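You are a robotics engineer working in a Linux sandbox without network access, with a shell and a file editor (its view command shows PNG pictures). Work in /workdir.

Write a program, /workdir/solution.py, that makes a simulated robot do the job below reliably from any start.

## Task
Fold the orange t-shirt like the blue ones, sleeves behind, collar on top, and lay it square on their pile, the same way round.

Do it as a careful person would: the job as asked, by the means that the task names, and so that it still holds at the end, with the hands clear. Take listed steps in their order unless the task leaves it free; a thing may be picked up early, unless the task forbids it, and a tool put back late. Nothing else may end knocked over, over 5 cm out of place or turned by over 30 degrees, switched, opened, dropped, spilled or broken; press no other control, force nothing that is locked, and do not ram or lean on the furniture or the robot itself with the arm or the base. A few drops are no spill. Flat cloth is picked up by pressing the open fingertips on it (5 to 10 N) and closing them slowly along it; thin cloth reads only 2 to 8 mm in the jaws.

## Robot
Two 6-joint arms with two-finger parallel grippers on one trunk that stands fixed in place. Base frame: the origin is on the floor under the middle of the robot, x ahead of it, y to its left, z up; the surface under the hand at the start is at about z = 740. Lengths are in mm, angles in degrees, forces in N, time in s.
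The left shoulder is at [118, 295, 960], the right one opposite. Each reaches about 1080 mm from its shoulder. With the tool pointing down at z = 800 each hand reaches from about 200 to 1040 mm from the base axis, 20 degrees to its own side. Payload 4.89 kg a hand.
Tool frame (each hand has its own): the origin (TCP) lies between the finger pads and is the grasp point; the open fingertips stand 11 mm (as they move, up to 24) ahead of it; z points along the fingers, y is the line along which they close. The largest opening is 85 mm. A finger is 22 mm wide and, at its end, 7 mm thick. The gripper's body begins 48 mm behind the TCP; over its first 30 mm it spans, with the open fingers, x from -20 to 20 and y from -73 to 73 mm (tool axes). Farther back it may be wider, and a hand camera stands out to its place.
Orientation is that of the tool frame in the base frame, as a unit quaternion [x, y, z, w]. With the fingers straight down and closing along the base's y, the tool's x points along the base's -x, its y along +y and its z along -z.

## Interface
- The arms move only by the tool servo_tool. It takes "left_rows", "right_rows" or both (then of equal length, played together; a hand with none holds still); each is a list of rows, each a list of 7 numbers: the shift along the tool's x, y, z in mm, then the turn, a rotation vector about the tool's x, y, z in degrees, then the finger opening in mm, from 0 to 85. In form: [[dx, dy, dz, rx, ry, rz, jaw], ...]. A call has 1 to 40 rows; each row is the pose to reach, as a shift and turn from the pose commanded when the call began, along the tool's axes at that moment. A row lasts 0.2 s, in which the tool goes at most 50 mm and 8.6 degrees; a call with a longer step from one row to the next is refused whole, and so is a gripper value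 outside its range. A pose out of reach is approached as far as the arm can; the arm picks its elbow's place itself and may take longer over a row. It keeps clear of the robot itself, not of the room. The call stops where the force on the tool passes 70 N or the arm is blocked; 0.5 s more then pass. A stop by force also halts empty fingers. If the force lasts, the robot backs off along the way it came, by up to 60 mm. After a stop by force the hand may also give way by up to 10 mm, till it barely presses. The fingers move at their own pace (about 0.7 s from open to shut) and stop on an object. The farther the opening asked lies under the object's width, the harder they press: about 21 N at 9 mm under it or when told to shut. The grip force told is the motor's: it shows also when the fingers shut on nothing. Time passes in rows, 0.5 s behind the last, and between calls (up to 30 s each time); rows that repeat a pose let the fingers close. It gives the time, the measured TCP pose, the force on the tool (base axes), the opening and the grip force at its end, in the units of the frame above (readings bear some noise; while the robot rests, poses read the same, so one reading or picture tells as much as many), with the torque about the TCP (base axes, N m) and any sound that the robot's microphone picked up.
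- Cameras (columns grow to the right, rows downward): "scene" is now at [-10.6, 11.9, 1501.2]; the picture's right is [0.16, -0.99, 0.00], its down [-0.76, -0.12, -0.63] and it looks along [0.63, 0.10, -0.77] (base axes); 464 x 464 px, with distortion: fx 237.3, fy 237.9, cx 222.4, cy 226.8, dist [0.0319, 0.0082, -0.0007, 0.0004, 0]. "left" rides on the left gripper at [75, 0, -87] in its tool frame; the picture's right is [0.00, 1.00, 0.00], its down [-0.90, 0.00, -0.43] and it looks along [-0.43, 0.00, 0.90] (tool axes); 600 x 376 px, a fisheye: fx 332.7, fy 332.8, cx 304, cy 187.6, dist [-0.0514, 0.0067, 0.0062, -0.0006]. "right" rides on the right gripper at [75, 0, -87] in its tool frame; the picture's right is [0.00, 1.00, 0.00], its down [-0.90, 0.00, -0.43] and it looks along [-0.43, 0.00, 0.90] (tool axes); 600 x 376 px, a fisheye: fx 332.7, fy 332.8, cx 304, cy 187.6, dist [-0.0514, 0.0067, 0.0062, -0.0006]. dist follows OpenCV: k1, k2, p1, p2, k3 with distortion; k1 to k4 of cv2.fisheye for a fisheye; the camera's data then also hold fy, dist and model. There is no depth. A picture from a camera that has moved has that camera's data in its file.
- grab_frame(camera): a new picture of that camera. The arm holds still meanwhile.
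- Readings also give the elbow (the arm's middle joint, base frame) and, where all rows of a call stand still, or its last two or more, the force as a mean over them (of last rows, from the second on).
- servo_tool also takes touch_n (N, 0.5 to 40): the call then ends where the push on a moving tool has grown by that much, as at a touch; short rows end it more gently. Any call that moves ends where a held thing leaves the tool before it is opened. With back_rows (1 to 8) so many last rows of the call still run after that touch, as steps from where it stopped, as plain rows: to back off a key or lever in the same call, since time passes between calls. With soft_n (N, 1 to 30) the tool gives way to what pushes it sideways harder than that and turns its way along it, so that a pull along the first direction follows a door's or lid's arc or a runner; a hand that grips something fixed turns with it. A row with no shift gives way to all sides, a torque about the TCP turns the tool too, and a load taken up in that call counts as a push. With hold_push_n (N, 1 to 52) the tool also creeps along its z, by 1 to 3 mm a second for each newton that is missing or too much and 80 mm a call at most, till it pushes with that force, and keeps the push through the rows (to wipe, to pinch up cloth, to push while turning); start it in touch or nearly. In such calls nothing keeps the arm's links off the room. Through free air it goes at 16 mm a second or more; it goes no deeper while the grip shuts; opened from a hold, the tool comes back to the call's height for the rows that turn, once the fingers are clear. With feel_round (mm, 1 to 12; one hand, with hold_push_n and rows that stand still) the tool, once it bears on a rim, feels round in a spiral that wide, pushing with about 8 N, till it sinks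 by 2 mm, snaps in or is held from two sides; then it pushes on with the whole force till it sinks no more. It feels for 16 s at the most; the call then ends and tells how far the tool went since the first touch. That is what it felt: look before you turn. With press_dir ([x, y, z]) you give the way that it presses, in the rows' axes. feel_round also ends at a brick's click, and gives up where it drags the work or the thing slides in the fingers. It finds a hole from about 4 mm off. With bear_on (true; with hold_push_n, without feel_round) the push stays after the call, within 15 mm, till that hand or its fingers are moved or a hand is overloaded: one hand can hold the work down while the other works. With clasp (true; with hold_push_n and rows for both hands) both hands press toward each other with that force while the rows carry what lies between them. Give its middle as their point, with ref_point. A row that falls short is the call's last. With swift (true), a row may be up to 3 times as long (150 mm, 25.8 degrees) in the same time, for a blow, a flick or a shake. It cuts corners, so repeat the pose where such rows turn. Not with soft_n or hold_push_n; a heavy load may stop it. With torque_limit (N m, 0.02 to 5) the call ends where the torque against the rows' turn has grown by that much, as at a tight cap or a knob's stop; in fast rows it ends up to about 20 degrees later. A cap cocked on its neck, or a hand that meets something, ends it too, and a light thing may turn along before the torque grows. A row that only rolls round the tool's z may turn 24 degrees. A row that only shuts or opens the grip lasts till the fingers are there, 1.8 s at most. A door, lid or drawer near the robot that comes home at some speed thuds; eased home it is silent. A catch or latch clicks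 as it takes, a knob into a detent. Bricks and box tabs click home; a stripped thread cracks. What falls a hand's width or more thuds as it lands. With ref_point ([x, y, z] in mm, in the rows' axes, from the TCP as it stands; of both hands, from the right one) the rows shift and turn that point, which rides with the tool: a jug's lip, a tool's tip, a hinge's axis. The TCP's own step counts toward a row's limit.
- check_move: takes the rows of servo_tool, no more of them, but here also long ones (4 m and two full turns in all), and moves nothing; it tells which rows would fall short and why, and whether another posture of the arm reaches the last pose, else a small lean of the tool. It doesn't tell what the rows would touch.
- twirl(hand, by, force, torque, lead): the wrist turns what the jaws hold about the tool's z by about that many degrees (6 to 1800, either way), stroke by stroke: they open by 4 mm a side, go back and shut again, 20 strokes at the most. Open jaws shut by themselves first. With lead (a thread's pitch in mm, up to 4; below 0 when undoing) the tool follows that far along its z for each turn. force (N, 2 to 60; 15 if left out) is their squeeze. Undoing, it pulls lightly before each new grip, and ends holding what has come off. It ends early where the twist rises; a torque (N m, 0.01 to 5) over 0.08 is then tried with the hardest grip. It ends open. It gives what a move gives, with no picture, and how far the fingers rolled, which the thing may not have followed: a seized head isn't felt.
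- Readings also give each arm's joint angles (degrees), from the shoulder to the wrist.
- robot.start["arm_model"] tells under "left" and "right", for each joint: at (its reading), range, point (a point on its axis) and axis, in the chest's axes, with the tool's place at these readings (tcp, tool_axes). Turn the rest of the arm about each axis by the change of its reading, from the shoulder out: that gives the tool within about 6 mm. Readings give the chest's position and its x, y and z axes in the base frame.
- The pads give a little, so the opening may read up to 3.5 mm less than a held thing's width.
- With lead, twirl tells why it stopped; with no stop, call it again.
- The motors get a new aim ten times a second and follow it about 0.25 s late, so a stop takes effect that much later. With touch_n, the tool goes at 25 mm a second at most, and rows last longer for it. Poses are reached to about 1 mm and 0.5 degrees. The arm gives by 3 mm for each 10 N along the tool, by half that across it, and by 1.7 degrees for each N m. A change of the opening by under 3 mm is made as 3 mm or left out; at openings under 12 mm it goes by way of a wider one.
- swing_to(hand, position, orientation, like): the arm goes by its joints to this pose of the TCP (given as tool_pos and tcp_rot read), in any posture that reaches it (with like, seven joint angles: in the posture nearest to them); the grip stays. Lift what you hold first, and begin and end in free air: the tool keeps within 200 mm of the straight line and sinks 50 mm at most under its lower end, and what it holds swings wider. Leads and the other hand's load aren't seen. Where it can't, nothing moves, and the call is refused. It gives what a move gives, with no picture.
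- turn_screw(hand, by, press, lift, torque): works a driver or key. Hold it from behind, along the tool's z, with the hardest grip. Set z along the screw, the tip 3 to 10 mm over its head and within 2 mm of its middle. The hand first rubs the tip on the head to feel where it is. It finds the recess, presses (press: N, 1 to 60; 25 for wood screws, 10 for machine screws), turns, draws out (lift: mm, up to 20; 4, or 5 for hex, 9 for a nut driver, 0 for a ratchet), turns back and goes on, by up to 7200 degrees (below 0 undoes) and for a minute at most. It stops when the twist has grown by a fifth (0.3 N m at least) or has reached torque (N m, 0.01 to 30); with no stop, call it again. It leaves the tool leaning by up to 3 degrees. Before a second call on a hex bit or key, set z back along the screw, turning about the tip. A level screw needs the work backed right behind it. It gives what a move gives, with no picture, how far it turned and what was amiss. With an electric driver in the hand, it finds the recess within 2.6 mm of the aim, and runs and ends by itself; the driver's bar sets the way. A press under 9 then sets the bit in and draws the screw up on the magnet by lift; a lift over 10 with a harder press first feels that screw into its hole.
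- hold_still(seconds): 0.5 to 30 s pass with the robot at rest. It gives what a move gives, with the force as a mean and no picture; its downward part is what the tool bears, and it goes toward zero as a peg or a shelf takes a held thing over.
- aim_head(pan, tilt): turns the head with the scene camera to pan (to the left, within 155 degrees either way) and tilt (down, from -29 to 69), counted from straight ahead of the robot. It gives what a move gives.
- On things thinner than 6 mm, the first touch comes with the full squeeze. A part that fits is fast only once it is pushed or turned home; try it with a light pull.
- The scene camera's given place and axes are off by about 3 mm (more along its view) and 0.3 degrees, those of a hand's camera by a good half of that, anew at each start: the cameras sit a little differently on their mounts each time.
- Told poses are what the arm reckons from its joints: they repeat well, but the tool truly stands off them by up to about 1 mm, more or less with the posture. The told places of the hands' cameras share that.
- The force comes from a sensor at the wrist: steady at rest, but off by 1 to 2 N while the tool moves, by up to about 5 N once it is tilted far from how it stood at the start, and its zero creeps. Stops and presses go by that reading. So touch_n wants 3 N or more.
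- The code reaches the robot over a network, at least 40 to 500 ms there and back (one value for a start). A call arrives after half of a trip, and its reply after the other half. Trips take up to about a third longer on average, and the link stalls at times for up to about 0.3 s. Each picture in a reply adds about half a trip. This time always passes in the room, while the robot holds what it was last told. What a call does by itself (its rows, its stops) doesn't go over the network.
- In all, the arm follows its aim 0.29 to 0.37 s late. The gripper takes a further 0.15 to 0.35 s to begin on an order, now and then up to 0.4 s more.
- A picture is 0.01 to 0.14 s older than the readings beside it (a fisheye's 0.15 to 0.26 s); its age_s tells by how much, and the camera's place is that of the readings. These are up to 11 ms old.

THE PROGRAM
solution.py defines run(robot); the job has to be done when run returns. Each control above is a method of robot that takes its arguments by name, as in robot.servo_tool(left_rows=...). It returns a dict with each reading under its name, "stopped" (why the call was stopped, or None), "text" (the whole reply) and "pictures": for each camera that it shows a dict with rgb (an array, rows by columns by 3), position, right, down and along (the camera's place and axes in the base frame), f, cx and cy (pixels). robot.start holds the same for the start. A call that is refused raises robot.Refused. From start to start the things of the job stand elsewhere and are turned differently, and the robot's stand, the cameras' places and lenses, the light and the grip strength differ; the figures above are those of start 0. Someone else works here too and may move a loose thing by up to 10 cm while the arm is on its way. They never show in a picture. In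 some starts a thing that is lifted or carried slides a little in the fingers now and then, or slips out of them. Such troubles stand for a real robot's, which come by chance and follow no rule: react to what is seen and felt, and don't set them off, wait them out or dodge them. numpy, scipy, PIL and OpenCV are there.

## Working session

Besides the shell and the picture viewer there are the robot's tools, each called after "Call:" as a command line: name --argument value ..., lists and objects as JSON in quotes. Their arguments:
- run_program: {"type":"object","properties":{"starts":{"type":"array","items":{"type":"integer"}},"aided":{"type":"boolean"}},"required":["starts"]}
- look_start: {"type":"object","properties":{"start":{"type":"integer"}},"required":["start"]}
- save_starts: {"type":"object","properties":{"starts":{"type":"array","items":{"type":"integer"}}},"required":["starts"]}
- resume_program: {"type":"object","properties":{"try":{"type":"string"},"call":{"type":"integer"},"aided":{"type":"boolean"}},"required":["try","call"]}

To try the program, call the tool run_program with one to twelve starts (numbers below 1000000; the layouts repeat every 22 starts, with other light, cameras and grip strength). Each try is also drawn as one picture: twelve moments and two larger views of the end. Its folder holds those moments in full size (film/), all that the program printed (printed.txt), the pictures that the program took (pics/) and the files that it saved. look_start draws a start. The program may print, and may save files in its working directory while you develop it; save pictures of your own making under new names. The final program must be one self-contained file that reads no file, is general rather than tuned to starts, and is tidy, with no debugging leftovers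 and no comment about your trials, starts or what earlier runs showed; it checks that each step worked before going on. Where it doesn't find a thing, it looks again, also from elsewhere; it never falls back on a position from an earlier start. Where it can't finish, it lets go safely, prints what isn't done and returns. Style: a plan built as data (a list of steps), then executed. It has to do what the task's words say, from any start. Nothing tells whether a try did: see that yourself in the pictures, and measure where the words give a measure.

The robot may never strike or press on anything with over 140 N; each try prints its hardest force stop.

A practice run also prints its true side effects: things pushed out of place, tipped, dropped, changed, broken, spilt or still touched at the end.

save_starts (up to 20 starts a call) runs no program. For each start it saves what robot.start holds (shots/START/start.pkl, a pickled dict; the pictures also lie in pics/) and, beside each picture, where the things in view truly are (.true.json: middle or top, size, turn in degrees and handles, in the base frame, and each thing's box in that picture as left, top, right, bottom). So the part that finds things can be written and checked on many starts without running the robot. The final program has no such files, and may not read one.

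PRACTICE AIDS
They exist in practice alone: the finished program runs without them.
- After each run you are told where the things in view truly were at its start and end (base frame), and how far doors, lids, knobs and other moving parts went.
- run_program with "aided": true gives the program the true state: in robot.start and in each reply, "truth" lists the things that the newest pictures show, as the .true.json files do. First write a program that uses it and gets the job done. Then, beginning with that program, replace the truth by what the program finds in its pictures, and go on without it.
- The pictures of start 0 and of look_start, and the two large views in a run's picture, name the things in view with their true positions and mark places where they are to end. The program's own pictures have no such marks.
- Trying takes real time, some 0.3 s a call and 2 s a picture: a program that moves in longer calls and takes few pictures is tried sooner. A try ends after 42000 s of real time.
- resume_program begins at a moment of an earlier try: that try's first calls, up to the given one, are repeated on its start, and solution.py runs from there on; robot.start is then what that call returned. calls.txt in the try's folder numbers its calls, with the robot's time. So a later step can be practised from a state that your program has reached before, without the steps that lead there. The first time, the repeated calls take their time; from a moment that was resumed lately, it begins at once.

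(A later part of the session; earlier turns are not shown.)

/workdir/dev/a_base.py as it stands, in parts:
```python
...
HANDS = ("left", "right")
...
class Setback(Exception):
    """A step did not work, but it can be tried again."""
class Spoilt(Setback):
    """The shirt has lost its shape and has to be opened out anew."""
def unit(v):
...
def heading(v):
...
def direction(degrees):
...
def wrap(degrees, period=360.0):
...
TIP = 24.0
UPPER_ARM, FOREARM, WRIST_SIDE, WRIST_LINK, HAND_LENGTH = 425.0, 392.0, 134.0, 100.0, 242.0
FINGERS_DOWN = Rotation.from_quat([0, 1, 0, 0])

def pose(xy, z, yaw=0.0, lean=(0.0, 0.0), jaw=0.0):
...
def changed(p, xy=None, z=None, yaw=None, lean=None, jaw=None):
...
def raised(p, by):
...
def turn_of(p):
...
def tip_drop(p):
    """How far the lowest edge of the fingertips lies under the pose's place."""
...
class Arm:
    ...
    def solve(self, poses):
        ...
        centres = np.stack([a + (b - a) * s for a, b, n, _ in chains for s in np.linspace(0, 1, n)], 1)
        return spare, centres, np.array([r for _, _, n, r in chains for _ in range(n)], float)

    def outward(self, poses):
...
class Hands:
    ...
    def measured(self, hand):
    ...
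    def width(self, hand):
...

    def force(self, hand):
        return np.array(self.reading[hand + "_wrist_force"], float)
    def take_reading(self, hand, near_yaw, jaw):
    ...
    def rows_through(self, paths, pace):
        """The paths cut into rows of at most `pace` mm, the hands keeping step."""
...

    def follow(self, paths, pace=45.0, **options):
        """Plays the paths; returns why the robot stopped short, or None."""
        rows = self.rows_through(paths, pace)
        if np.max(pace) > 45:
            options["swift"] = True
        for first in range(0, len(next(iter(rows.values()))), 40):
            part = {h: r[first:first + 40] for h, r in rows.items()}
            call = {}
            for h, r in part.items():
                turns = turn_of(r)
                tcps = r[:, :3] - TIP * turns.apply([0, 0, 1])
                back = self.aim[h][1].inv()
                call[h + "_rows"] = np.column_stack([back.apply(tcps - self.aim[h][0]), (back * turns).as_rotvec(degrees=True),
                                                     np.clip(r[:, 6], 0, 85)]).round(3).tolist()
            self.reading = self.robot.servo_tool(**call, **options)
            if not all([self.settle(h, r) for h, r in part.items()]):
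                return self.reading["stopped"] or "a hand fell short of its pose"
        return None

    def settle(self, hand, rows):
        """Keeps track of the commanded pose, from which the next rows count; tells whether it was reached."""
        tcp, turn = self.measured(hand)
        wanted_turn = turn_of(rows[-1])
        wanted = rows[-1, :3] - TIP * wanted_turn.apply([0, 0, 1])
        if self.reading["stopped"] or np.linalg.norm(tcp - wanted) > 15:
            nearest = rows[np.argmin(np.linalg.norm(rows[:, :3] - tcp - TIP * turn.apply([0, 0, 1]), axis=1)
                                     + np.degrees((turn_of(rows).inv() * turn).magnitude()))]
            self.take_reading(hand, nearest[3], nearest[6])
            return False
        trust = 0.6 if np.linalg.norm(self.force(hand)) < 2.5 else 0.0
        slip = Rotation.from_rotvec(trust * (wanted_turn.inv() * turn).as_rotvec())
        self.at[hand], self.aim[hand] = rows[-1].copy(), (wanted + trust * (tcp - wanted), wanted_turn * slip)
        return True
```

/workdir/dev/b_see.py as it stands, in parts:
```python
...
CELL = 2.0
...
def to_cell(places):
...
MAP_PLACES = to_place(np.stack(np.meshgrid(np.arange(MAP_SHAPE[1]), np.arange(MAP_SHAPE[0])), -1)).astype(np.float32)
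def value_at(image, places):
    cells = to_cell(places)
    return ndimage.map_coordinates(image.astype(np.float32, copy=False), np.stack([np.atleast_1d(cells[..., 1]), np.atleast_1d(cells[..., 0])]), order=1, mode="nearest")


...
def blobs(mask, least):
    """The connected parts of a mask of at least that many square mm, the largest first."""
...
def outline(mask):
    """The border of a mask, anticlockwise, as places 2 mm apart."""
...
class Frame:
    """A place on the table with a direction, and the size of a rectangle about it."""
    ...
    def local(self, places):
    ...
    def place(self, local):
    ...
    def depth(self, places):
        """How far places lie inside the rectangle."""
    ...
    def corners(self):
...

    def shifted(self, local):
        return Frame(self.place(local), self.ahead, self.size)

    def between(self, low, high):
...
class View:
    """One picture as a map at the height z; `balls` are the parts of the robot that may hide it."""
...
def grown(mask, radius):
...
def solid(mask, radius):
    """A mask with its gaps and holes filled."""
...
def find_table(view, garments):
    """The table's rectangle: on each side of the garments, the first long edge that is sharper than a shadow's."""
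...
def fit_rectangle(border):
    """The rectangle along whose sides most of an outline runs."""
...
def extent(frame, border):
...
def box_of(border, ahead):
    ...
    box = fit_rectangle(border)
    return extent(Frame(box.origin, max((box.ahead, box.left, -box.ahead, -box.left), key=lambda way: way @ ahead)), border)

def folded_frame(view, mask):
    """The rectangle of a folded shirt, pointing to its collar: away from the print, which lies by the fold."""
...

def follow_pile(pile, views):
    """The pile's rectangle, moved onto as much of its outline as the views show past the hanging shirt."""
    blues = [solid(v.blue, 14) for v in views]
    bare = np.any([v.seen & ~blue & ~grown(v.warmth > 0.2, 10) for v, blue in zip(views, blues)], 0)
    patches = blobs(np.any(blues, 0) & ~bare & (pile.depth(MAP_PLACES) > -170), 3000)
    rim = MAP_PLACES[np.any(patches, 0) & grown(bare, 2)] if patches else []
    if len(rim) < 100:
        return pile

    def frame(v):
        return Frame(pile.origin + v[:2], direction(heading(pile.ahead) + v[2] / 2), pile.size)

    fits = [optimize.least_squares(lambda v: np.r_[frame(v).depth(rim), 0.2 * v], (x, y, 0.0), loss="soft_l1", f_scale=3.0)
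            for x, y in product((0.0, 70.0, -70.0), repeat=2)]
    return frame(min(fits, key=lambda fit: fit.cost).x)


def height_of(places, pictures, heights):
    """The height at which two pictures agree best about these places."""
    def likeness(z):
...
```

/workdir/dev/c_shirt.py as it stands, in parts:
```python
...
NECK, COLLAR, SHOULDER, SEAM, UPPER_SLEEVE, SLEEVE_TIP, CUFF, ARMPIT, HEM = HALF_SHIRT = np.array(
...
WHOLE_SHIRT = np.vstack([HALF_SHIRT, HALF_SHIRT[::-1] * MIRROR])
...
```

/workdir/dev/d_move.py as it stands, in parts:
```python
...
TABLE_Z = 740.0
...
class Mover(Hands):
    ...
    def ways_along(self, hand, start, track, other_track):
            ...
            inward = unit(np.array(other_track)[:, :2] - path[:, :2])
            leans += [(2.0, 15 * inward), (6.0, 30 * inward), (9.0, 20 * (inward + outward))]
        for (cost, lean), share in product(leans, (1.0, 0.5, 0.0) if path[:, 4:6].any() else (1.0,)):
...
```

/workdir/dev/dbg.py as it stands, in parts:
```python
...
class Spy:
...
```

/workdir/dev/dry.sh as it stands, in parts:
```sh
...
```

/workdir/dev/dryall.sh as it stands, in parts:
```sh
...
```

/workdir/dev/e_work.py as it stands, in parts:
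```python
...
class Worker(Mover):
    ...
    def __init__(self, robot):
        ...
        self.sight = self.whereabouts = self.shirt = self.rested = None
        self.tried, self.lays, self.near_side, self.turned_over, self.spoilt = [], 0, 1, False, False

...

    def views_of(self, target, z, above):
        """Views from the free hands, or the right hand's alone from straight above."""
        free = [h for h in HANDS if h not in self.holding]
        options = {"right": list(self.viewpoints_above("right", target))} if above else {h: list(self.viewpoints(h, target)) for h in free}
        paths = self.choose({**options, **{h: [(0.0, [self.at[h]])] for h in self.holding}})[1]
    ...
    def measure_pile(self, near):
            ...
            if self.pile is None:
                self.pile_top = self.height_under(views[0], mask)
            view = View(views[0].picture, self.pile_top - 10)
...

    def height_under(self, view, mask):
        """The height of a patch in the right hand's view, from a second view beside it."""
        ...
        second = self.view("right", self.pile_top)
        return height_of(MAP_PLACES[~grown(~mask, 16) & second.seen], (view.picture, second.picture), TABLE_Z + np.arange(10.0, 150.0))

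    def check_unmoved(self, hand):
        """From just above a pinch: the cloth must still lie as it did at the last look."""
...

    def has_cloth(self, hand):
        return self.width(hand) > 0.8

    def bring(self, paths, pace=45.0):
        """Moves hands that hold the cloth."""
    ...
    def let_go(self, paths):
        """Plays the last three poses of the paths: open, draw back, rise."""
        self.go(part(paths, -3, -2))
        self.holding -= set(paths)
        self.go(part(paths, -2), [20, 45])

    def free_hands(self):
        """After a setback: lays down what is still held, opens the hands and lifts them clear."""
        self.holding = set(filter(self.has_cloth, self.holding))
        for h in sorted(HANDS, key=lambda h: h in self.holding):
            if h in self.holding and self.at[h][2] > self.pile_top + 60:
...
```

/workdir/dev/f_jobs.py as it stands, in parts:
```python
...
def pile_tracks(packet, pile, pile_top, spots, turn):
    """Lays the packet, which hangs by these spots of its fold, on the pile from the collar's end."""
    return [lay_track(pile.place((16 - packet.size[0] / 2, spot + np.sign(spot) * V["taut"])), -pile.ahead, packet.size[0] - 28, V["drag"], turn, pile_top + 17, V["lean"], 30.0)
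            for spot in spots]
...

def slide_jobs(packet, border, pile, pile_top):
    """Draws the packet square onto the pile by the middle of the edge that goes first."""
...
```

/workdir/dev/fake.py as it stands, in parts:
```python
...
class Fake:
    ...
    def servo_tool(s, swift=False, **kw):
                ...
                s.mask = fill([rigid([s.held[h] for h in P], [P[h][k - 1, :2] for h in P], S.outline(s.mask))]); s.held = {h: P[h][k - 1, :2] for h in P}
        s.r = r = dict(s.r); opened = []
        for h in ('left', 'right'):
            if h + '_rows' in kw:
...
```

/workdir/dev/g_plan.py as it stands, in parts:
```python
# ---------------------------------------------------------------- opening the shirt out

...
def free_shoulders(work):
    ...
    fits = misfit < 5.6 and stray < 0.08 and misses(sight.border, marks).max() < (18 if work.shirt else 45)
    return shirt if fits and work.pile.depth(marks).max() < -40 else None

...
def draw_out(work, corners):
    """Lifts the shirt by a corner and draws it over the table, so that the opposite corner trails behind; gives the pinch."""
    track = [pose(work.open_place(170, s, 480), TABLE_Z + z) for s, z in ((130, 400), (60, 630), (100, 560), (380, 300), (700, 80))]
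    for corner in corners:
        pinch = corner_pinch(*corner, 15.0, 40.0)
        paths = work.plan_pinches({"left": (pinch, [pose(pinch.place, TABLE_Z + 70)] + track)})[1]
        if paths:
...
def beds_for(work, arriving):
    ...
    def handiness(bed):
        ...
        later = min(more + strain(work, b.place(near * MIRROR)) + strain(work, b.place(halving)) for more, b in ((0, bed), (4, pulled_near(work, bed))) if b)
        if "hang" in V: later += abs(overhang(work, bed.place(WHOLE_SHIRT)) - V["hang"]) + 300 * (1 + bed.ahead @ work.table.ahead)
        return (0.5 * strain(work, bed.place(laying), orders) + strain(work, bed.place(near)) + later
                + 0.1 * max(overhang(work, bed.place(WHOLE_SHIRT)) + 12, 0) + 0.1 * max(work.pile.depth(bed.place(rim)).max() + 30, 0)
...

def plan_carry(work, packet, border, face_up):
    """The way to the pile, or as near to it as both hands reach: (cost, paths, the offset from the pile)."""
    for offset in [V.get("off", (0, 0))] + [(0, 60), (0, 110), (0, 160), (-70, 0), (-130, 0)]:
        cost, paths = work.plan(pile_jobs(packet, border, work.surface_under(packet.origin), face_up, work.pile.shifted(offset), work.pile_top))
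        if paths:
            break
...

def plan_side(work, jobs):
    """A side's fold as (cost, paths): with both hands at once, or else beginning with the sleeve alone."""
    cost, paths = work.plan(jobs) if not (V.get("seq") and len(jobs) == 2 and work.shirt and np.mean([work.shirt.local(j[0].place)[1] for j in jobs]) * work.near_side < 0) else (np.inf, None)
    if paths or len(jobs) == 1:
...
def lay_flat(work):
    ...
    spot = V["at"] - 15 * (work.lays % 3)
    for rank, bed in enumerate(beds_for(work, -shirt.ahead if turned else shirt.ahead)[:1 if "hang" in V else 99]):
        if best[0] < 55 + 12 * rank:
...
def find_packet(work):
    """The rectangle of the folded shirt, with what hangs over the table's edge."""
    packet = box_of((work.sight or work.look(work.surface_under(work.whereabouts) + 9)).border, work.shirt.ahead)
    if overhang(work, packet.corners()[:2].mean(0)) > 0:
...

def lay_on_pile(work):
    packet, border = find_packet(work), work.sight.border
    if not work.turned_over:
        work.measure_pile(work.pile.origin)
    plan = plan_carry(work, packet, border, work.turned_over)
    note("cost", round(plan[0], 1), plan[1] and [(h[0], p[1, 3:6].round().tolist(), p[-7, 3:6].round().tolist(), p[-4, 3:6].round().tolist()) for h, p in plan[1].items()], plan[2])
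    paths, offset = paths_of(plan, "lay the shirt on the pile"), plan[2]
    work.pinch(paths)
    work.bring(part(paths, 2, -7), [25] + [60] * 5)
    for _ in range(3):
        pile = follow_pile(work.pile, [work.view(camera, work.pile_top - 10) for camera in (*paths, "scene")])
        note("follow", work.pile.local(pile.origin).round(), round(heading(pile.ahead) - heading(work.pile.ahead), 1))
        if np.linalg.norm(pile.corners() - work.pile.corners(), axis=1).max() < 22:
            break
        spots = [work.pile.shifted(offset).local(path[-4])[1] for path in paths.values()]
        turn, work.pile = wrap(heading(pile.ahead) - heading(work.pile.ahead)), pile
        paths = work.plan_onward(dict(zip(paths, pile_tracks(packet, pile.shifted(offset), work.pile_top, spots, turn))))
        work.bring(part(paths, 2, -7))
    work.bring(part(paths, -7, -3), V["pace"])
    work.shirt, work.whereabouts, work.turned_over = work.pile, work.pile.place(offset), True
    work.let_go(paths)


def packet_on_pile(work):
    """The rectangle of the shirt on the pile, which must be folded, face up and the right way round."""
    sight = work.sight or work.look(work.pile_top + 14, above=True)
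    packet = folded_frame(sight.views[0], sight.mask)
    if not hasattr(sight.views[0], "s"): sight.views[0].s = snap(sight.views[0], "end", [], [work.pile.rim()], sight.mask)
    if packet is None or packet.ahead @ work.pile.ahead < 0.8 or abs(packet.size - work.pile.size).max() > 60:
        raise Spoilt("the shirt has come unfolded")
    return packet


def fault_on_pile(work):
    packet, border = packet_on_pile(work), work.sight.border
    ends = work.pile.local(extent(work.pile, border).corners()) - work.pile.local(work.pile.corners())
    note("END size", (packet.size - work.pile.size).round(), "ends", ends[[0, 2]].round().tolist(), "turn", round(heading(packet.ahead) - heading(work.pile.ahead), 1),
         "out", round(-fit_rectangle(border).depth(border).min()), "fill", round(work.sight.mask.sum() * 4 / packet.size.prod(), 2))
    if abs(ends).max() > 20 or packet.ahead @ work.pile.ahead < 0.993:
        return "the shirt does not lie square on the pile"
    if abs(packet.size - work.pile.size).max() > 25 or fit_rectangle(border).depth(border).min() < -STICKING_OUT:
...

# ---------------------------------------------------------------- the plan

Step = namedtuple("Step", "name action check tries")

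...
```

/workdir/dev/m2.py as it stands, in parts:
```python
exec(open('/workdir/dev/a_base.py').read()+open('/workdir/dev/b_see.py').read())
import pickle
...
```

```bash
cd /workdir && mkdir -p old12 && cp dev/[a-g]_*.py dev/dbg.py old12/ && cat dev/sub.py && cat > /tmp/ed.py <<'E'
exec(open('/workdir/dev/sub.py').read())
# --- a_base: own body, resuming
sub('a_base','''FINGERS_DOWN = ''','''DECK_FRONT, DECK_Z = 170.0, 798.0
FINGERS_DOWN = ''')
sub('a_base','''        return spare, centres, np.array([r for _, _, n, r in chains for _ in range(n)], float)
''','''        radii = np.array([r for _, _, n, r in chains for _ in range(n)], float)
        hand = centres[:, -15:]
        off_arm = np.linalg.norm(hand[:, :, None] - centres[:, None, :4], axis=3).min(2) - radii[0] - 22
        off_deck = np.hypot(np.maximum(hand[..., 0] - DECK_FRONT, 0), np.maximum(hand[..., 2] - DECK_Z, 0))
        return np.minimum(spare, 2 * (np.minimum(off_arm, off_deck) - radii[-15:]).min(1)), centres, radii
''')
cut('a_base','    def follow(self, paths','@@END@@','') if False else None
s=open('/workdir/dev/a_base.py').read()
s=s[:s.index('    def follow(self, paths')]+'''    def follow(self, paths, pace=45.0, **options):
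        """Plays the paths, going on after a harmless halt; returns why the robot stopped short, or None."""
        rows = self.rows_through(paths, pace)
        if np.max(pace) > 45:
            options["swift"] = True
        while len(next(iter(rows.values()))):
            part = {h: r[:40] for h, r in rows.items()}
            self.reading = self.robot.servo_tool(**{h + "_rows": self.as_steps(h, r) for h, r in part.items()}, **options)
            stopped, misses = self.reading["stopped"], np.max([self.misses(h, r) for h, r in part.items()], 0)
            halted = stopped or misses[-1] > 15
            last = np.argmin(misses) if halted else len(misses) - 1
            for h, r in part.items():
                if halted:
                    self.take_reading(h, r[last, 3], r[last, 6])
                else:
                    self.settle(h, r[last])
            harmless = not stopped or "left the tool" in stopped and all(map(self.has_cloth, paths))
            if not harmless or misses[last] > 25:
                return stopped or "a hand fell short of its pose"
            rows = {h: r[last + 1:] for h, r in rows.items()}
        return None

    def as_steps(self, hand, rows):
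        """Poses as shifts and turns from the commanded pose, along the tool's axes."""
        turns, back = turn_of(rows), self.aim[hand][1].inv()
        shifts = back.apply(rows[:, :3] - TIP * turns.apply([0, 0, 1]) - self.aim[hand][0])
        return np.column_stack([shifts, (back * turns).as_rotvec(degrees=True), np.clip(rows[:, 6], 0, 85)]).round(3).tolist()

    def misses(self, hand, rows):
        """How far the hand is from each of these poses, less what the arm gives under its load."""
        tcp, turn = self.measured(hand)
        return (np.linalg.norm(rows[:, :3] - tcp - TIP * turn.apply([0, 0, 1]), axis=1) - 0.6 * np.linalg.norm(self.force(hand))
                + np.degrees((turn_of(rows).inv() * turn).magnitude()) + 0.02 * abs(rows[:, 6] - self.width(hand)))

    def settle(self, hand, row):
        """Keeps track of the commanded pose, from which the next rows count."""
        (tcp, turn), wanted_turn = self.measured(hand), turn_of(row)
        wanted = row[:3] - TIP * wanted_turn.apply([0, 0, 1])
        trust = 0.6 if np.linalg.norm(self.force(hand)) < 2.5 else 0.0
        slip = Rotation.from_rotvec(trust * (wanted_turn.inv() * turn).as_rotvec())
        self.at[hand], self.aim[hand] = row.copy(), (wanted + trust * (tcp - wanted), wanted_turn * slip)


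'''
s=s.replace('''    def force(self, hand):''','''    def has_cloth(self, hand):
        return self.width(hand) > 0.8

    def force(self, hand):''').replace('self.misses(','self.errors(').replace('def misses(self','def errors(self').replace('stopped, misses =','stopped, errors =').replace('misses[','errors[').replace('(misses)','(errors)').replace('part = {h: r[:40]','batch = {h: r[:40]').replace('in part.items()','in batch.items()')
open('/workdir/dev/a_base.py','w').write(s)

# --- b_see
cut('b_see','def follow_pile(pile, views):','def height_of(','''def follow_pile(pile, views):
    """The pile's rectangle, moved off the bare table and onto as much of its outline as the views show past the shirt."""
    blues = [solid(v.blue, 14) for v in views]
    bare = np.any([v.seen & ~solid(blue | grown(v.warmth > 0.2, 10), 4) for v, blue in zip(views, blues)], 0)
    patches = blobs(np.any(blues, 0) & ~bare & (pile.depth(MAP_PLACES) > -170), 3000)
    rim = MAP_PLACES[np.any(patches, 0) & grown(bare, 2)]
    astray = CELL * ndimage.distance_transform_edt(bare).astype(np.float32)

    def frame(v):
        return Frame(pile.origin + v[:2], direction(heading(pile.ahead) + v[2] / 2), pile.size)

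    def misfits(v):
        return np.r_[frame(v).depth(rim), value_at(astray, frame(v).place(pile.local(pile.rim()[::5]))), 0.2 * v]

    fits = [optimize.least_squares(misfits, (x, y, 0.0), loss="soft_l1", f_scale=3.0, diff_step=0.01) for x, y in product((1.0, 70.0, -70.0), repeat=2)]
    return frame(min(fits, key=lambda fit: fit.cost).x)


''')
sub('b_see','''    def shifted(self, local):
        return Frame(self.place(local), self.ahead, self.size)
''','''    def axis_along(self, way):
        return max((self.ahead, self.left, -self.ahead, -self.left), key=lambda axis: axis @ way)
''')
sub('b_see','max((box.ahead, box.left, -box.ahead, -box.left), key=lambda way: way @ ahead)','box.axis_along(ahead)')

# --- e_work
sub('e_work','''    def has_cloth(self, hand):
        return self.width(hand) > 0.8

''','')
sub('e_work','''        self.tried, self.lays,''','''        self.pile_drawn = np.zeros(2)
        self.tried, self.lays,''')
sub('e_work','''    def views_of(self, target, z, above):
        """Views from the free hands, or the right hand's alone from straight above."""
        free = [h for h in HANDS if h not in self.holding]
        options = {"right": list(self.viewpoints_above("right", target))} if above else''','''    def nearer_hand(self, place):
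        return min(HANDS, key=lambda h: np.linalg.norm(place - self.arm[h].base[:2]))

    def views_of(self, target, z, above):
        """Views from the free hands, or the nearer hand's alone from straight above."""
        free, nearer = [h for h in HANDS if h not in self.holding], self.nearer_hand(target)
        options = {nearer: list(self.viewpoints_above(nearer, target))} if above else''')
sub('e_work','self.height_under(views[0], mask)','self.height_under(self.nearer_hand(aimed), views[0], mask)')
cut('e_work','    def height_under(','        return height_of(','''    def height_under(self, hand, view, mask):
        """The height of a patch in a hand's view, from a second view beside it."""
        here = self.at[hand]
        self.travel({hand: changed(here, xy=here[:2] - 110 * self.arm[hand].outward(here))})
        second = self.view(hand, self.pile_top)
''')
sub('e_work','''    def check_unmoved(self, hand):''','''    def pile_has_moved(self, views):
        """Follows the pile in views in which the shirt hides some of it."""
        pile = follow_pile(self.pile, views)
        note("follow", self.pile.local(pile.origin).round(), round(heading(pile.ahead) - heading(self.pile.ahead), 1))
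        moved = np.linalg.norm(pile.corners() - self.pile.corners(), axis=1).max() > 22
        if moved:
            self.pile = pile
        return moved

    def push_pile(self, way, by):
        """Slides the pile along one of its axes, with the open fingertips against the lowest shirt."""
        edge = self.pile.origin - abs(self.pile.axes @ way) @ self.pile.size / 2 * way

        def ways(hand):
            facing = heading(self.arm[hand].outward(edge))
            for flip, lean in product((0, 180), (25, 12, 0)):
                twist = wrap(heading(way) + flip - facing)
                p = pose(edge - 48 * way, TABLE_Z + 6, facing + twist, lean * way, 85)
                p = raised(p, tip_drop(p))
                path = np.array([raised(p, HOVER), p, raised(changed(p, xy=edge + (by - 8) * way), HOVER)])
                yield 25 - lean + 0.03 * abs(twist) if self.room_for(hand, path)[0].min() >= 15 else np.inf, path

        plan = min((self.choose({h: list(ways(h))}) for h in HANDS), key=lambda plan: plan[0])
        if plan[1] is None:
            raise Setback("no hand can reach to push the pile")
        (hand, (over, start, end)), = plan[1].items()
        note("push", hand, start.round(), end.round())
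        self.travel({**ASIDE, hand: over})
        self.go({hand: [raised(start, 70)]})
        why = self.follow({hand: [start, changed(end, z=start[2])]}, 20.0, touch_n=15.0)
        back = changed(self.at[hand], xy=self.at[hand][:2] - 35 * way)
        self.follow({hand: [raised(back, 5), raised(back, HOVER)]})
        self.sight = None
        if why:
            print(f"The push on the pile ended early: {why}.")

    def check_unmoved(self, hand):''')
sub('e_work','''        self.go(part(paths, -3, -2))
        self.holding -= set(paths)
        self.go(part(paths, -2), [20, 45])
''','''        self.holding -= set(paths)
        try:
            self.go(part(paths, -3, -2))
            self.go(part(paths, -2), [20, 45])
        except Setback:
            self.free_hands()
''')

# --- f_jobs
s=open('/workdir/dev/f_jobs.py').read()
s=s[:s.index('def slide_jobs')].replace('(16 - packet.size[0] / 2','(19 - packet.size[0] / 2')
open('/workdir/dev/f_jobs.py','w').write(s)
E
python3 /tmp/ed.py; grep -n "misses\|errors" dev/a_base.py
```

```text
def sub(f,a,b):
    s=open(f'/workdir/dev/{f}.py').read(); assert s.count(a)==1,(f,a,s.count(a)); open(f'/workdir/dev/{f}.py','w').write(s.replace(a,b))

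def cut(name,a,b,new):
    f=f'/workdir/dev/{name}.py'; g=open(f).read(); i=g.index(a); j=g.index(b,i+1) if b else len(g); open(f,'w').write(g[:i]+new+g[j:])
195:            stopped, errors = self.reading["stopped"], np.max([self.errors(h, r) for h, r in batch.items()], 0)
196:            halted = stopped or errors[-1] > 15
197:            last = np.argmin(errors) if halted else len(errors) - 1
204:            if not harmless or errors[last] > 25:
215:    def errors(self, hand, rows):
```

```bash
cd /workdir && cat > /tmp/ed.py <<'E'
exec(open('/workdir/dev/sub.py').read())
sub('b_see',', diff_step=0.01) for x, y in product((1.0,',') for x, y in product((0.0,')
sub('b_see','''    cells = to_cell(places)
    return ndimage.map_coordinates(image.astype(np.float32, copy=False), np.stack([np.atleast_1d(cells[..., 1]), np.atleast_1d(cells[..., 0])]), order=1, mode="nearest")
''','''    columns, rows = np.moveaxis(to_cell(places), -1, 0)
    return ndimage.map_coordinates(image.astype(np.float32, copy=False), [rows, columns], float, order=1, mode="nearest")
''')
sub('g_plan','work.pile.depth(marks).max() < -40 else','work.pile.depth(marks).max() < -12 else')
cut('g_plan','def plan_carry(','def plan_side(','''def plan_carry(work, packet, border, face_up):
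    return work.plan(pile_jobs(packet, border, work.surface_under(packet.origin), face_up, work.pile, work.pile_top))


''')
sub('g_plan',''' if not (V.get("seq") and len(jobs) == 2 and work.shirt and np.mean([work.shirt.local(j[0].place)[1] for j in jobs]) * work.near_side < 0) else (np.inf, None)''','')
sub('g_plan','''        if "hang" in V: later += abs(overhang(work, bed.place(WHOLE_SHIRT)) - V["hang"]) + 300 * (1 + bed.ahead @ work.table.ahead)
''','')
sub('g_plan','[:1 if "hang" in V else 99]','')
cut('g_plan','# ---------------------------------------------------------------- opening','def misses(','''# ---------------------------------------------------------------- the table and the pile

FULL_REACH = 1085.0


def survey(work):
    view, shirt, pile = work.search()
    work.table = find_table(view, shirt | pile)
    work.whereabouts, work.pile_top = MAP_PLACES[shirt].mean(0), TABLE_Z + 40
    work.measure_pile(MAP_PLACES[pile].mean(0))
    note("table", work.table.origin.round(), work.table.size.round(), "pile", work.pile.origin.round(), round(heading(work.pile.ahead), 1), work.pile.size.round(), work.pile_top)


def check_survey(work):
    if work.table.depth(work.pile.origin) < 0:
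        raise Setback("the pile does not seem to be on the table")


def longest_reach(work):
    """From the pile's collar end, where the hands will have to be, the way to the base of the arm that is farther from it."""
    spots = [work.pile.place((work.pile.size[0] / 2 - 10, side * V["span"])) for side in (1, -1)]
    return max((work.arm[h].base[:2] - spot for h, spot in zip(HANDS, spots)), key=np.linalg.norm)


def draw_pile_near(work):
    work.measure_pile(work.pile.origin)
    reach, before = longest_reach(work), work.pile.origin
    note("reach", round(np.linalg.norm(reach)))
    if np.linalg.norm(reach) > FULL_REACH - V.get("less", 0):
        way = work.pile.axis_along(reach)
        by = (np.linalg.norm(reach) - FULL_REACH + V.get("less", 0) + 18) / (way @ unit(reach))
        work.push_pile(way, by)
        work.measure_pile(before + by * way)
        work.pile_drawn += work.pile.origin - before
        note("drawn", (by * way).round(), (work.pile.origin - before).round(), round(heading(work.pile.ahead), 1), work.pile.size.round())


def check_reach(work):
    if np.linalg.norm(longest_reach(work)) > FULL_REACH:
        raise Setback("the pile is beyond the reach of one hand")


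# ---------------------------------------------------------------- opening the shirt out

''')
sub('g_plan','work.look(work.surface_under(work.whereabouts) + 9))','work.look(work.surface_under(work.whereabouts) + 12, above=True))')
cut('g_plan','def lay_on_pile(','# ---------------------------------------------------------------- the plan','''def lay_on_pile(work):
    packet, border = find_packet(work), work.sight.border
    true_pile = work.pile
    if "off" in V: work.pile = Frame(work.pile.place(V["off"]), work.pile.ahead, work.pile.size)
    plan = plan_carry(work, packet, border, work.turned_over)
    work.pile = true_pile; V.pop("off", 0)
    note("cost", round(plan[0], 1), plan[1] and [(h[0], p[1, 3:6].round().tolist(), p[-7, 3:6].round().tolist(), p[-4, 3:6].round().tolist()) for h, p in plan[1].items()])
    paths = paths_of(plan, "lay the shirt on the pile")
    work.pinch(paths, heaped=work.turned_over)
    work.bring(part(paths, 2, -7), [25] + [60] * 5)
    for _ in range(3):
        before = work.pile
        if not work.pile_has_moved([work.view(camera, work.pile_top - 10) for camera in (*paths, "scene")]):
            break
        spots, turn = [before.local(path[-4])[1] for path in paths.values()], wrap(heading(work.pile.ahead) - heading(before.ahead))
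        paths = work.plan_onward(dict(zip(paths, pile_tracks(packet, work.pile, work.pile_top, spots, turn))))
        work.bring(part(paths, 2, -7))
    work.bring(part(paths, -7, -3), V["pace"])
    work.let_go(paths)
    work.shirt, work.whereabouts, work.turned_over = work.pile, work.pile.origin, True


def packet_on_pile(work):
    """The rectangle of the shirt on the pile, which must be folded, face up and the right way round."""
    sight = work.sight or work.look(work.pile_top + 14, above=True)
    packet = folded_frame(sight.views[0], sight.mask)
    if not hasattr(sight.views[0], "s"): sight.views[0].s = snap(sight.views[0], "end", [], [work.pile.rim()], sight.mask)
    if packet is None or packet.ahead @ work.pile.ahead < 0.8 or abs(packet.size - work.pile.size).max() > 60:
        raise Spoilt("the shirt has come unfolded")
    return packet


def fault_on_pile(work):
    packet, border = packet_on_pile(work), work.sight.border
    work.pile_has_moved([View(work.sight.views[0].picture, work.pile_top - 10, work.balls())])
    ends = work.pile.local(extent(work.pile, border).corners()) - work.pile.local(work.pile.corners())
    note("END size", (packet.size - work.pile.size).round(), "ends", ends[[0, 2]].round().tolist(), "turn", round(heading(packet.ahead) - heading(work.pile.ahead), 1),
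         "out", round(-fit_rectangle(border).depth(border).min()), "fill", round(work.sight.mask.sum() * 4 / packet.size.prod(), 2))
    if abs(ends).max() > 20 or packet.ahead @ work.pile.ahead < 0.993:
        return "the shirt does not lie square on the pile"
    if abs(packet.size - work.pile.size).max() > 25 or fit_rectangle(border).depth(border).min() < -STICKING_OUT:
        return "the shirt has not kept its shape"
    return None


def square_up(work):
    if fault_on_pile(work):
        lay_on_pile(work)


def check_square(work):
    fault = fault_on_pile(work)
    if fault:
        raise Setback(fault)


def put_pile_back(work):
    """Undoes the pushes on the pile, which is followed by the shirt that now covers it."""
    if np.linalg.norm(work.pile_drawn) > 20:
        before, way = packet_on_pile(work), work.pile.axis_along(-work.pile_drawn)
        work.push_pile(way, -work.pile_drawn @ way)
        work.whereabouts = work.pile.origin - (work.pile_drawn @ way) * way
        after = packet_on_pile(work)
        pile = Frame(after.place(before.local(work.pile.origin)), before.axes @ work.pile.ahead @ after.axes, work.pile.size)
        work.pile_drawn += pile.origin - work.pile.origin
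        work.pile = work.shirt = pile
        note("back", work.pile_drawn.round())


def check_done(work):
    if np.linalg.norm(work.pile_drawn) > 20:
        raise Setback("the pile is not back in its place")
    check_square(work)


''')
cut('g_plan','Step = namedtuple',None,'''# A step is tried so many times; if it has not worked by then, the work is taken up again at an earlier step, if any.
Step = namedtuple("Step", "name action check tries resume_at", defaults=(None,))
AFRESH = "open the shirt out"

PLAN = [
    Step("find the table, the pile and the shirt", survey, check_survey, 3),
    Step("have the pile within reach of both hands", draw_pile_near, check_reach, 4),
    Step(AFRESH, open_out, check_open, 14),
    Step("lay it flat, face down", lay_flat, check_flat, 4, AFRESH),
    Step("fold one side and its sleeve in", partial(fold_side, count=1), partial(check_side, count=1), 3, AFRESH),
    Step("fold the other side and its sleeve in", partial(fold_side, count=2), partial(check_side, count=2), 3, AFRESH),
    Step("fold it in half", fold_in_half, check_packet, 3, AFRESH),
    Step("see that the pile is still within reach", draw_pile_near, check_reach, 4),
    Step("lay the shirt on the pile, collar on top", lay_on_pile, packet_on_pile, 3, AFRESH),
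    Step("bring it square onto the pile", square_up, check_square, 3, AFRESH),
    Step("leave the pile where it stood", put_pile_back, check_done, 4),
]
TIME_LIMIT = 560.0


def run(robot):
    global V
    V = dict(DEFAULT, **VARIANTS.get(round(robot.start["pictures"]["scene"]["f"], 1), {})); note(V); robot = Spy(robot)
    work, names, index, tries = Worker(robot), [step.name for step in PLAN], 0, 0
    while index < len(PLAN):
        step = PLAN[index]
        try:
            step.action(work)
            step.check(work)
            if V.get("spoil") == index: V.pop("spoil"); raise Spoilt("on purpose")
            index, tries = index + 1, 0
        except (Setback, robot.Refused) as setback:
            print(f"Setback ({step.name}): {setback}."); note("SETBACK", setback)
            work.free_hands()
            tries += 1
            if step.resume_at and (isinstance(setback, Spoilt) or tries == step.tries):
                index, tries, work.spoilt, work.sight = names.index(step.resume_at), 0, True, None
            if tries == step.tries or work.reading["t"] > TIME_LIMIT - (160 if names[index] == AFRESH else 0):
                print("Not done:", "; ".join(names[index:]))
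                return
''')
E
python3 /tmp/ed.py && python3 - <<'E'
exec(open('/workdir/dev/sub.py').read())
sub('fake','''        s.r = r = dict(s.r); opened = []
''','''        if kw.get('touch_n') == 15:
            h = next(k[:-5] for k in kw if k.endswith('_rows')); d = R.from_quat(s.r[h + '_tcp_rot']).apply(kw[h + '_rows'][-1][:3])[:2]; d -= 40 * S.unit(d)
            s.pile = S.Frame(s.pile.origin + d, s.pile.ahead, s.pile.size)
            if s.z > 780: s.mask = fill([S.outline(s.mask) + d])
        s.r = r = dict(s.r); opened = []
''')
E
python3 dev/mk.py g_plan "{}" && time bash dev/dryall.sh 2 10 5 14 | sort -k2 -n; grep "push\|drawn\|back\|reach\|follow\|END" /tmp/w{2,10}/log.txt
```

```text
== 2:   bed [884. 338.] 70 25.1 100.3 False n=4 | 3 4 23 24 | #124 64s t=126.9
== 5:   bed [409. 368.] 110 12.7 inf False n=32 |    SETBACK the hands cannot reach to lay the shirt flat    SETBACK the collar does not lie open yet | #317 385s t=348.9
== 10: n= |    SETBACK the collar does not lie open yet | #203 15s t=241.6
== 14:   bed [909. 444.] 80 78.3 214.2 False n=14 | 9 41 31 27 | #110 44s t=112.1
/tmp/w2/log.txt:   reach 1124
/tmp/w2/log.txt:   push right [ 854. -607.  736.  -65.   -5.   11.   85.] [ 812. -516.  846.  -65.   -5.   11.   85.]
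/tmp/w2/log.txt:   drawn [-26.  55.] [-26.  55.] 25.1 [233. 207.]
/tmp/w2/log.txt:   reach 1067
/tmp/w2/log.txt:   follow [-1.  0.] -0.1
/tmp/w2/log.txt:   follow [0. 0.] 0.0
/tmp/w2/log.txt:   END size [ 12. -12.] ends [[13.0, -6.0], [2.0, 4.0]] turn -1.1 out 6 fill 0.98
/tmp/w2/log.txt:   follow [0. 0.] 0.0
/tmp/w2/log.txt:   END size [ 12. -12.] ends [[13.0, -6.0], [2.0, 4.0]] turn -1.1 out 6 fill 0.98
/tmp/w2/log.txt:   push right [ 700. -278.  739.  -65.   11.  -23.   85.] [ 743. -369.  849.  -65.   11.  -23.   85.]
/tmp/w2/log.txt:   back [ 0. -0.]
/tmp/w2/log.txt:   follow [0. 0.] 0.0
/tmp/w2/log.txt:   END size [ 11. -11.] ends [[13.0, -6.0], [2.0, 4.0]] turn -1.1 out 5 fill 0.98
/tmp/w10/log.txt:   reach 1165
/tmp/w10/log.txt:   push right [ 612. -672.  739.  -61.  -12.   22.   85.] [ 545. -551.  849.  -61.  -12.   22.   85.]
/tmp/w10/log.txt:   drawn [-47.  86.] [-48.  86.] -61.0 [234. 207.]
real	6m42.246s
user	8m12.181s
sys	0m17.420s
```

```bash
cd /workdir && grep -v "^#\|truth" /tmp/w10/log.txt | head -14 | cut -c1-200; cat > /tmp/q.py <<'E'
exec(open('/workdir/dev/brute.py').read())
P=work.pile
print('pile',P.origin.round(),round(heading(P.ahead)))
for bed in beds_for(work,shirt.ahead)[:3]:
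    side=near_side(work,bed); packet=bed.between((HEM[0]/2,-w),(0,w))
    print(bed.origin.round(),round(heading(bed.ahead)),[round(min(999,p[0])) for p in (plan_side(work, side_jobs(bed, bed.place(pattern()), -side, w)),work.plan(half_jobs(bed, bed.place(pattern(w, w)), w)),plan_side(work, side_jobs(bed, bed.place(pattern()), side, w)),plan_carry(work,packet,packet.rim(),False))])
tr=pile_tracks(packet,P,work.pile_top,(62,-62),0)
for lean in [(0,0),(0,15),(0,30),(15,15),(15,30),(30,0),(30,30)]:
    print(lean,[int(work.room_for('right',np.array([changed(p,yaw=y,lean=lean,jaw=0) for p in tr[1]]+leaving(changed(tr[1][-1],yaw=y,lean=lean),34)))[0].min()) for y in range(-210,151,30)])
E
OMP_NUM_THREADS=1 python3 /tmp/q.py 5
```

```text
   {'edge': -5, 'at': 172, 'skew': 18, 'inset': (24, 4), 'flean': 40, 'hin': 13, 'arch': 0.7, 'span': 62, 'bite': 36, 'taut': 1, 'drag': 8, 'lean': (10, 35), 'pace': [30, 40, 40, 20], 'sbite': 36, 'sj
   table [ 884. -405.] [ 752. 1394.] pile [ 532. -528.] -61.0 [233. 207.] 781.0
   reach 1165
   push right [ 612. -672.  739.  -61.  -12.   22.   85.] [ 545. -551.  849.  -61.  -12.   22.   85.]
   drawn [-47.  86.] [-48.  86.] -61.0 [234. 207.]
   shoulder 25.5 0.0 [196. 109.  29.  15.]
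   unmoved 0 0
   shoulder 11.4 0.0 [ 5. 15.  3. 63.]
   SETBACK the collar does not lie open yet
   shoulder 11.4 0.0 [ 5. 15.  3. 63.]
   unmoved 0 0
   shoulder 11.4 0.0 [ 5. 15.  3. 63.]
   SETBACK the collar does not lie open yet
   shoulder 11.4 0.0 [ 5. 15.  3. 63.]
pile [ 366. -359.] 15
[409. 368.] 110 [4, 28, 26, 999]
[297.  61.] 170 [6, 4, 29, 999]
[370. 326.] 120 [4, 29, 17, 999]
(0, 0) [-141, -17, -17, -17, -17, -17, -17, -17, -17, -17, -17, -17, -123]
(0, 15) [-92, 7, 7, 7, 7, -5, 7, 7, 7, 7, 7, -53, -203]
(0, 30) [-38, 40, 40, 40, 39, 7, 29, 40, 40, 40, 40, -106, -256]
(15, 15) [-81, -91, -108, -99, -132, -173, -125, -91, -108, -99, -76, -190, -340]
(15, 30) [-23, -52, -68, -65, -87, -103, -56, -52, -68, -65, -59, -209, -359]
(30, 0) [-239, -239, -239, -239, -239, -239, -239, -239, -239, -239, -239, -285, -435]
(30, 30) [-127, -131, -175, -193, -185, -151, -147, -131, -175, -193, -194, -344, -494]
```

```bash
cd /workdir && (WHY=1 timeout 40 bash dev/dry.sh 10 >/dev/null 2>&1; grep -v "^#\|truth" /tmp/w/log.txt | sed -n 6,9p | cut -c1-400); python3 - <<'E'
exec(open('/workdir/dev/lib.py').read())
for n in range(22):
    tr=json.load(open(f'/workdir/shots/{n}/pics/000_scene.true.json'))['things']
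    P=Frame(tr[1]['centre'][:2],direction(tr[1]['yaw']+90))
    print(n,round(np.linalg.norm(P.place((-97,-62))-(60,-420))),round(np.linalg.norm(P.place((106,62))-(60,420))),end=' | ')
E
```

```text
   shoulder 25.5 0.0 [196. 109.  29.  15.]
   left best room [28. 22. 29. 24. 28. 46.  2.] track [[781.0, -214.0, 810.0, 0.0], [705.0, -293.0, 1140.0, 0.0], [656.0, -343.0, 1370.0, 0.0], [684.0, -314.0, 1300.0, 0.0], [882.0, -116.0, 1040.0, 0.0], [1108.0, 110.0, 820.0, 0.0]] at [ 594. -117. 1240.  -52.    7.   -9.   85.]
   left best room [17. 28. 29. 24. 28. 46.  2.] track [[687.0, -378.0, 810.0, 0.0], [705.0, -293.0, 1140.0, 0.0], [656.0, -343.0, 1370.0, 0.0], [684.0, -314.0, 1300.0, 0.0], [882.0, -116.0, 1040.0, 0.0], [1108.0, 110.0, 820.0, 0.0]] at [ 594. -117. 1240.  -52.    7.   -9.   85.]
   left best room [-14.  16.  20.  19.  22.  22.   2.] track [[819.0, -336.0, 810.0, 0.0], [705.0, -293.0, 1140.0, 0.0], [656.0, -343.0, 1370.0, 0.0], [684.0, -314.0, 1300.0, 0.0], [882.0, -116.0, 1040.0, 0.0], [1108.0, 110.0, 820.0, 0.0]] at [ 594. -117. 1240.  -52.    7.   -9.   85.]
0 460 788 | 1 355 1023 | 2 684 1124 | 3 657 1029 | 4 555 988 | 5 230 795 | 6 291 932 | 7 335 833 | 8 302 983 | 9 550 979 | 10 375 1164 | 11 320 842 | 12 434 1021 | 13 277 796 | 14 656 1067 | 15 530 973 | 16 476 909 | 17 372 797 | 18 708 1036 | 19 514 887 | 20 334 803 | 21 457 956 | 
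```

```bash
cd /workdir && cat > /tmp/q.py <<'E'
exec(open('/workdir/dev/brute.py').read())
P=work.pile
tr=pile_tracks(P,P,work.pile_top,(62,-62),0)
K={}
for h,t,sg in zip(HANDS,tr,(-1,1)):
    K[h]=[]
    for lx,ly,y in product((-15,0,10,20),(15,30,40,50),(-255,-75,105)):
        lean=(lx,sg*ly); path=np.array([changed(p,yaw=y,lean=lean,jaw=0) for p in t]+leaving(changed(t[-1],yaw=y,lean=lean),34))
        r=work.room_for(h,path)
        if r[0].min()>2: K[h].append(((y,)+lean,round(r[0].min()),r[1:]))
out=sorted(((round(least_gaps(a[2],b[2]).min()),a[:2],b[:2]) for a in K['left'] for b in K['right']),reverse=True)
for o in out[:400:16]: print(o)
E
OMP_NUM_THREADS=1 python3 /tmp/q.py 5
```

```text
(46, ((-75, -15, -50), 33), ((-75, 10, 50), 9))
(22, ((-75, -15, -40), 43), ((-75, 0, 50), 49))
(15, ((-75, -15, -50), 33), ((105, -15, 30), 43))
(9, ((105, -15, -30), 16), ((-75, 0, 40), 40))
(8, ((-75, -15, -40), 43), ((-75, -15, 40), 64))
(2, ((105, -15, -30), 16), ((-75, -15, 50), 58))
(1, ((-75, -15, -30), 52), ((-75, 0, 15), 10))
(-3, ((-75, -15, -15), 62), ((105, -15, 15), 71))
(-8, ((-75, 0, -40), 60), ((105, 0, 15), 10))
(-12, ((105, -15, -15), 20), ((-75, -15, 50), 58))
(-14, ((-75, 0, -30), 69), ((-75, -15, 50), 58))
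(-20, ((-75, 20, -50), 40), ((-75, -15, 15), 71))
(-26, ((-75, 20, -40), 53), ((-75, -15, 30), 68))
(-35, ((-75, 20, -15), 64), ((-75, 0, 50), 49))
(-46, ((-75, 10, -15), 77), ((105, -15, 15), 71))
(-67, ((-75, 20, -15), 64), ((105, -15, 30), 43))
```

```bash
cd /workdir && cat > /tmp/ed.py <<'E'
exec(open('/workdir/dev/sub.py').read())
sub('d_move','(9.0, 20 * (inward + outward))]','(9.0, 20 * (inward + outward)), (18.0, 45 * inward)]')
sub('a_base','- radii[0] - 22','- radii[0] - 18')
cut('g_plan','    track = [pose(work.open_place(170, s, 480)','        paths = work.plan_pinches({"left": (pinch, [pose(pinch.place, TABLE_Z + 70)]','''    for corner, from_edge in product(corners, (170, 110, 60)):
        pinch = corner_pinch(*corner, 15.0, 40.0)
        track = [pose(work.open_place(from_edge, s, 480), TABLE_Z + z) for s, z in ((130, 400), (60, 630), (100, 560), (380, 300), (700, 80))]
''')
E
python3 /tmp/ed.py; python3 dev/mk.py g_plan "{}" && time timeout 550 bash dev/dryall.sh 10 5 | sort -k2 -n; grep "cost\|bed" /tmp/w{5,10}/log.txt | cut -c1-220
```

```text
== 5:   bed [251. 129.] 150 14.3 128.2 False n=7 | 2 2 27 81 | #110 119s t=106.7
== 10:   bed [1079.  -92.] 35 65.0 340.1 False n=32 |    SETBACK the hands cannot reach to lay the shirt flat    SETBACK the shirt has lost its shape | #93 93s t=92.9
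/tmp/w5/log.txt:   bed [409. 368.] 110 12.7 inf False
/tmp/w5/log.txt:   bed [297.  61.] 170 28.3 142.2 False
/tmp/w5/log.txt:   bed [370. 326.] 120 14.3 142.2 False
/tmp/w5/log.txt:   bed [251. 129.] 150 14.3 128.2 False
/tmp/w5/log.txt:   bed [450. 331.] 100 11.4 128.2 False
/tmp/w5/log.txt:   bed [248.  78.] 160 19.9 128.2 False
/tmp/w5/log.txt:   bed [465. 379.] 100 11.1 128.2 False
/tmp/w5/log.txt:   cost 2.7 [('l', [-30.0, -0.0, 0.0], [-30.0, -20.0, -35.0]), ('r', [-30.0, -0.0, 0.0], [-30.0, -20.0, -35.0])]
/tmp/w5/log.txt:   cost 2.3 [('l', [-31.0, 0.0, -0.0], [-31.0, 20.0, 34.0]), ('r', [-31.0, 0.0, -0.0], [-31.0, 20.0, 34.0])]
/tmp/w5/log.txt:   cost 27.0 [('l', [-120.0, -0.0, -0.0], [-120.0, 3.0, -19.0]), ('r', [40.0, -0.0, -0.0], [40.0, 22.0, -13.0])]
/tmp/w5/log.txt:   cost 81.7 [('l', [-120.0, -8.0, -13.0], [-75.0, 20.0, -35.0], [-75.0, 27.0, -34.0]), ('r', [-110.0, -0.0, -0.0], [-65.0, -7.0, 45.0], [-65.0, 5.0, 48.0])]
/tmp/w10/log.txt:   bed [ 672. -500.] -125 inf inf False
/tmp/w10/log.txt:   bed [ 727. -523.] -115 inf inf False
/tmp/w10/log.txt:   bed [ 622. -451.] -145 inf inf False
/tmp/w10/log.txt:   bed [ 761. -574.] -115 inf inf False
/tmp/w10/log.txt:   bed [ 695. -455.] -125 inf inf False
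/tmp/w10/log.txt:   bed [ 618. -397.] -155 inf inf False
/tmp/w10/log.txt:   bed [ 772. -500.] -115 inf inf False
/tmp/w10/log.txt:   bed [ 665. -493.] -145 inf inf False
/tmp/w10/log.txt:   bed [ 667. -427.] -145 inf inf False
/tmp/w10/log.txt:   bed [ 713. -547.] -135 inf inf False
/tmp/w10/log.txt:   bed [ 806. -551.] -115 inf inf False
/tmp/w10/log.txt:   bed [ 804. -617.] -115 inf inf False
/tmp/w10/log.txt:   bed [ 739. -432.] -125 inf inf False
/tmp/w10/log.txt:   bed [ 737. -502.] -135 inf inf False
/tmp/w10/log.txt:   bed [ 662. -374.] -155 inf inf False
/tmp/w10/log.txt:   bed [ 795. -455.] -115 inf inf False
/tmp/w10/log.txt:   bed [1037. -135.] 35 52.7 350.9 False
/tmp/w10/log.txt:   bed [1052. -199.] 25 50.2 347.6 False
/tmp/w10/log.txt:   bed [1094. -157.] 25 54.2 347.6 False
/tmp/w10/log.txt:   bed [1026.  -85.] 45 75.0 347.6 False
/tmp/w10/log.txt:   bed [1086. -250.] 25 55.8 347.6 False
/tmp/w10/log.txt:   bed [1109. -205.] 25 57.4 347.6 False
/tmp/w10/log.txt:   bed [972. -85.] 65 69.9 347.6 False
/tmp/w10/log.txt:   bed [1079.  -92.] 35 65.0 340.1 False
/tmp/w10/log.txt:   bed [1021. -136.] 55 inf 340.1 False
/tmp/w10/log.txt:   bed [1056. -183.] 45 inf 340.1 False
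/tmp/w10/log.txt:   bed [985. -30.] 65 inf 340.1 False
/tmp/w10/log.txt:   bed [1139. -133.] 25 inf 340.1 False
/tmp/w10/log.txt:   bed [1069.  -43.] 45 inf 340.1 False
/tmp/w10/log.txt:   bed [1090. -234.] 45 inf 340.1 False
/tmp/w10/log.txt:   bed [1099. -140.] 45 inf 340.1 False
/tmp/w10/log.txt:   bed [1134. -265.] 25 inf 340.1 False
real	4m21.853s
user	6m12.469s
sys	0m6.881s
```

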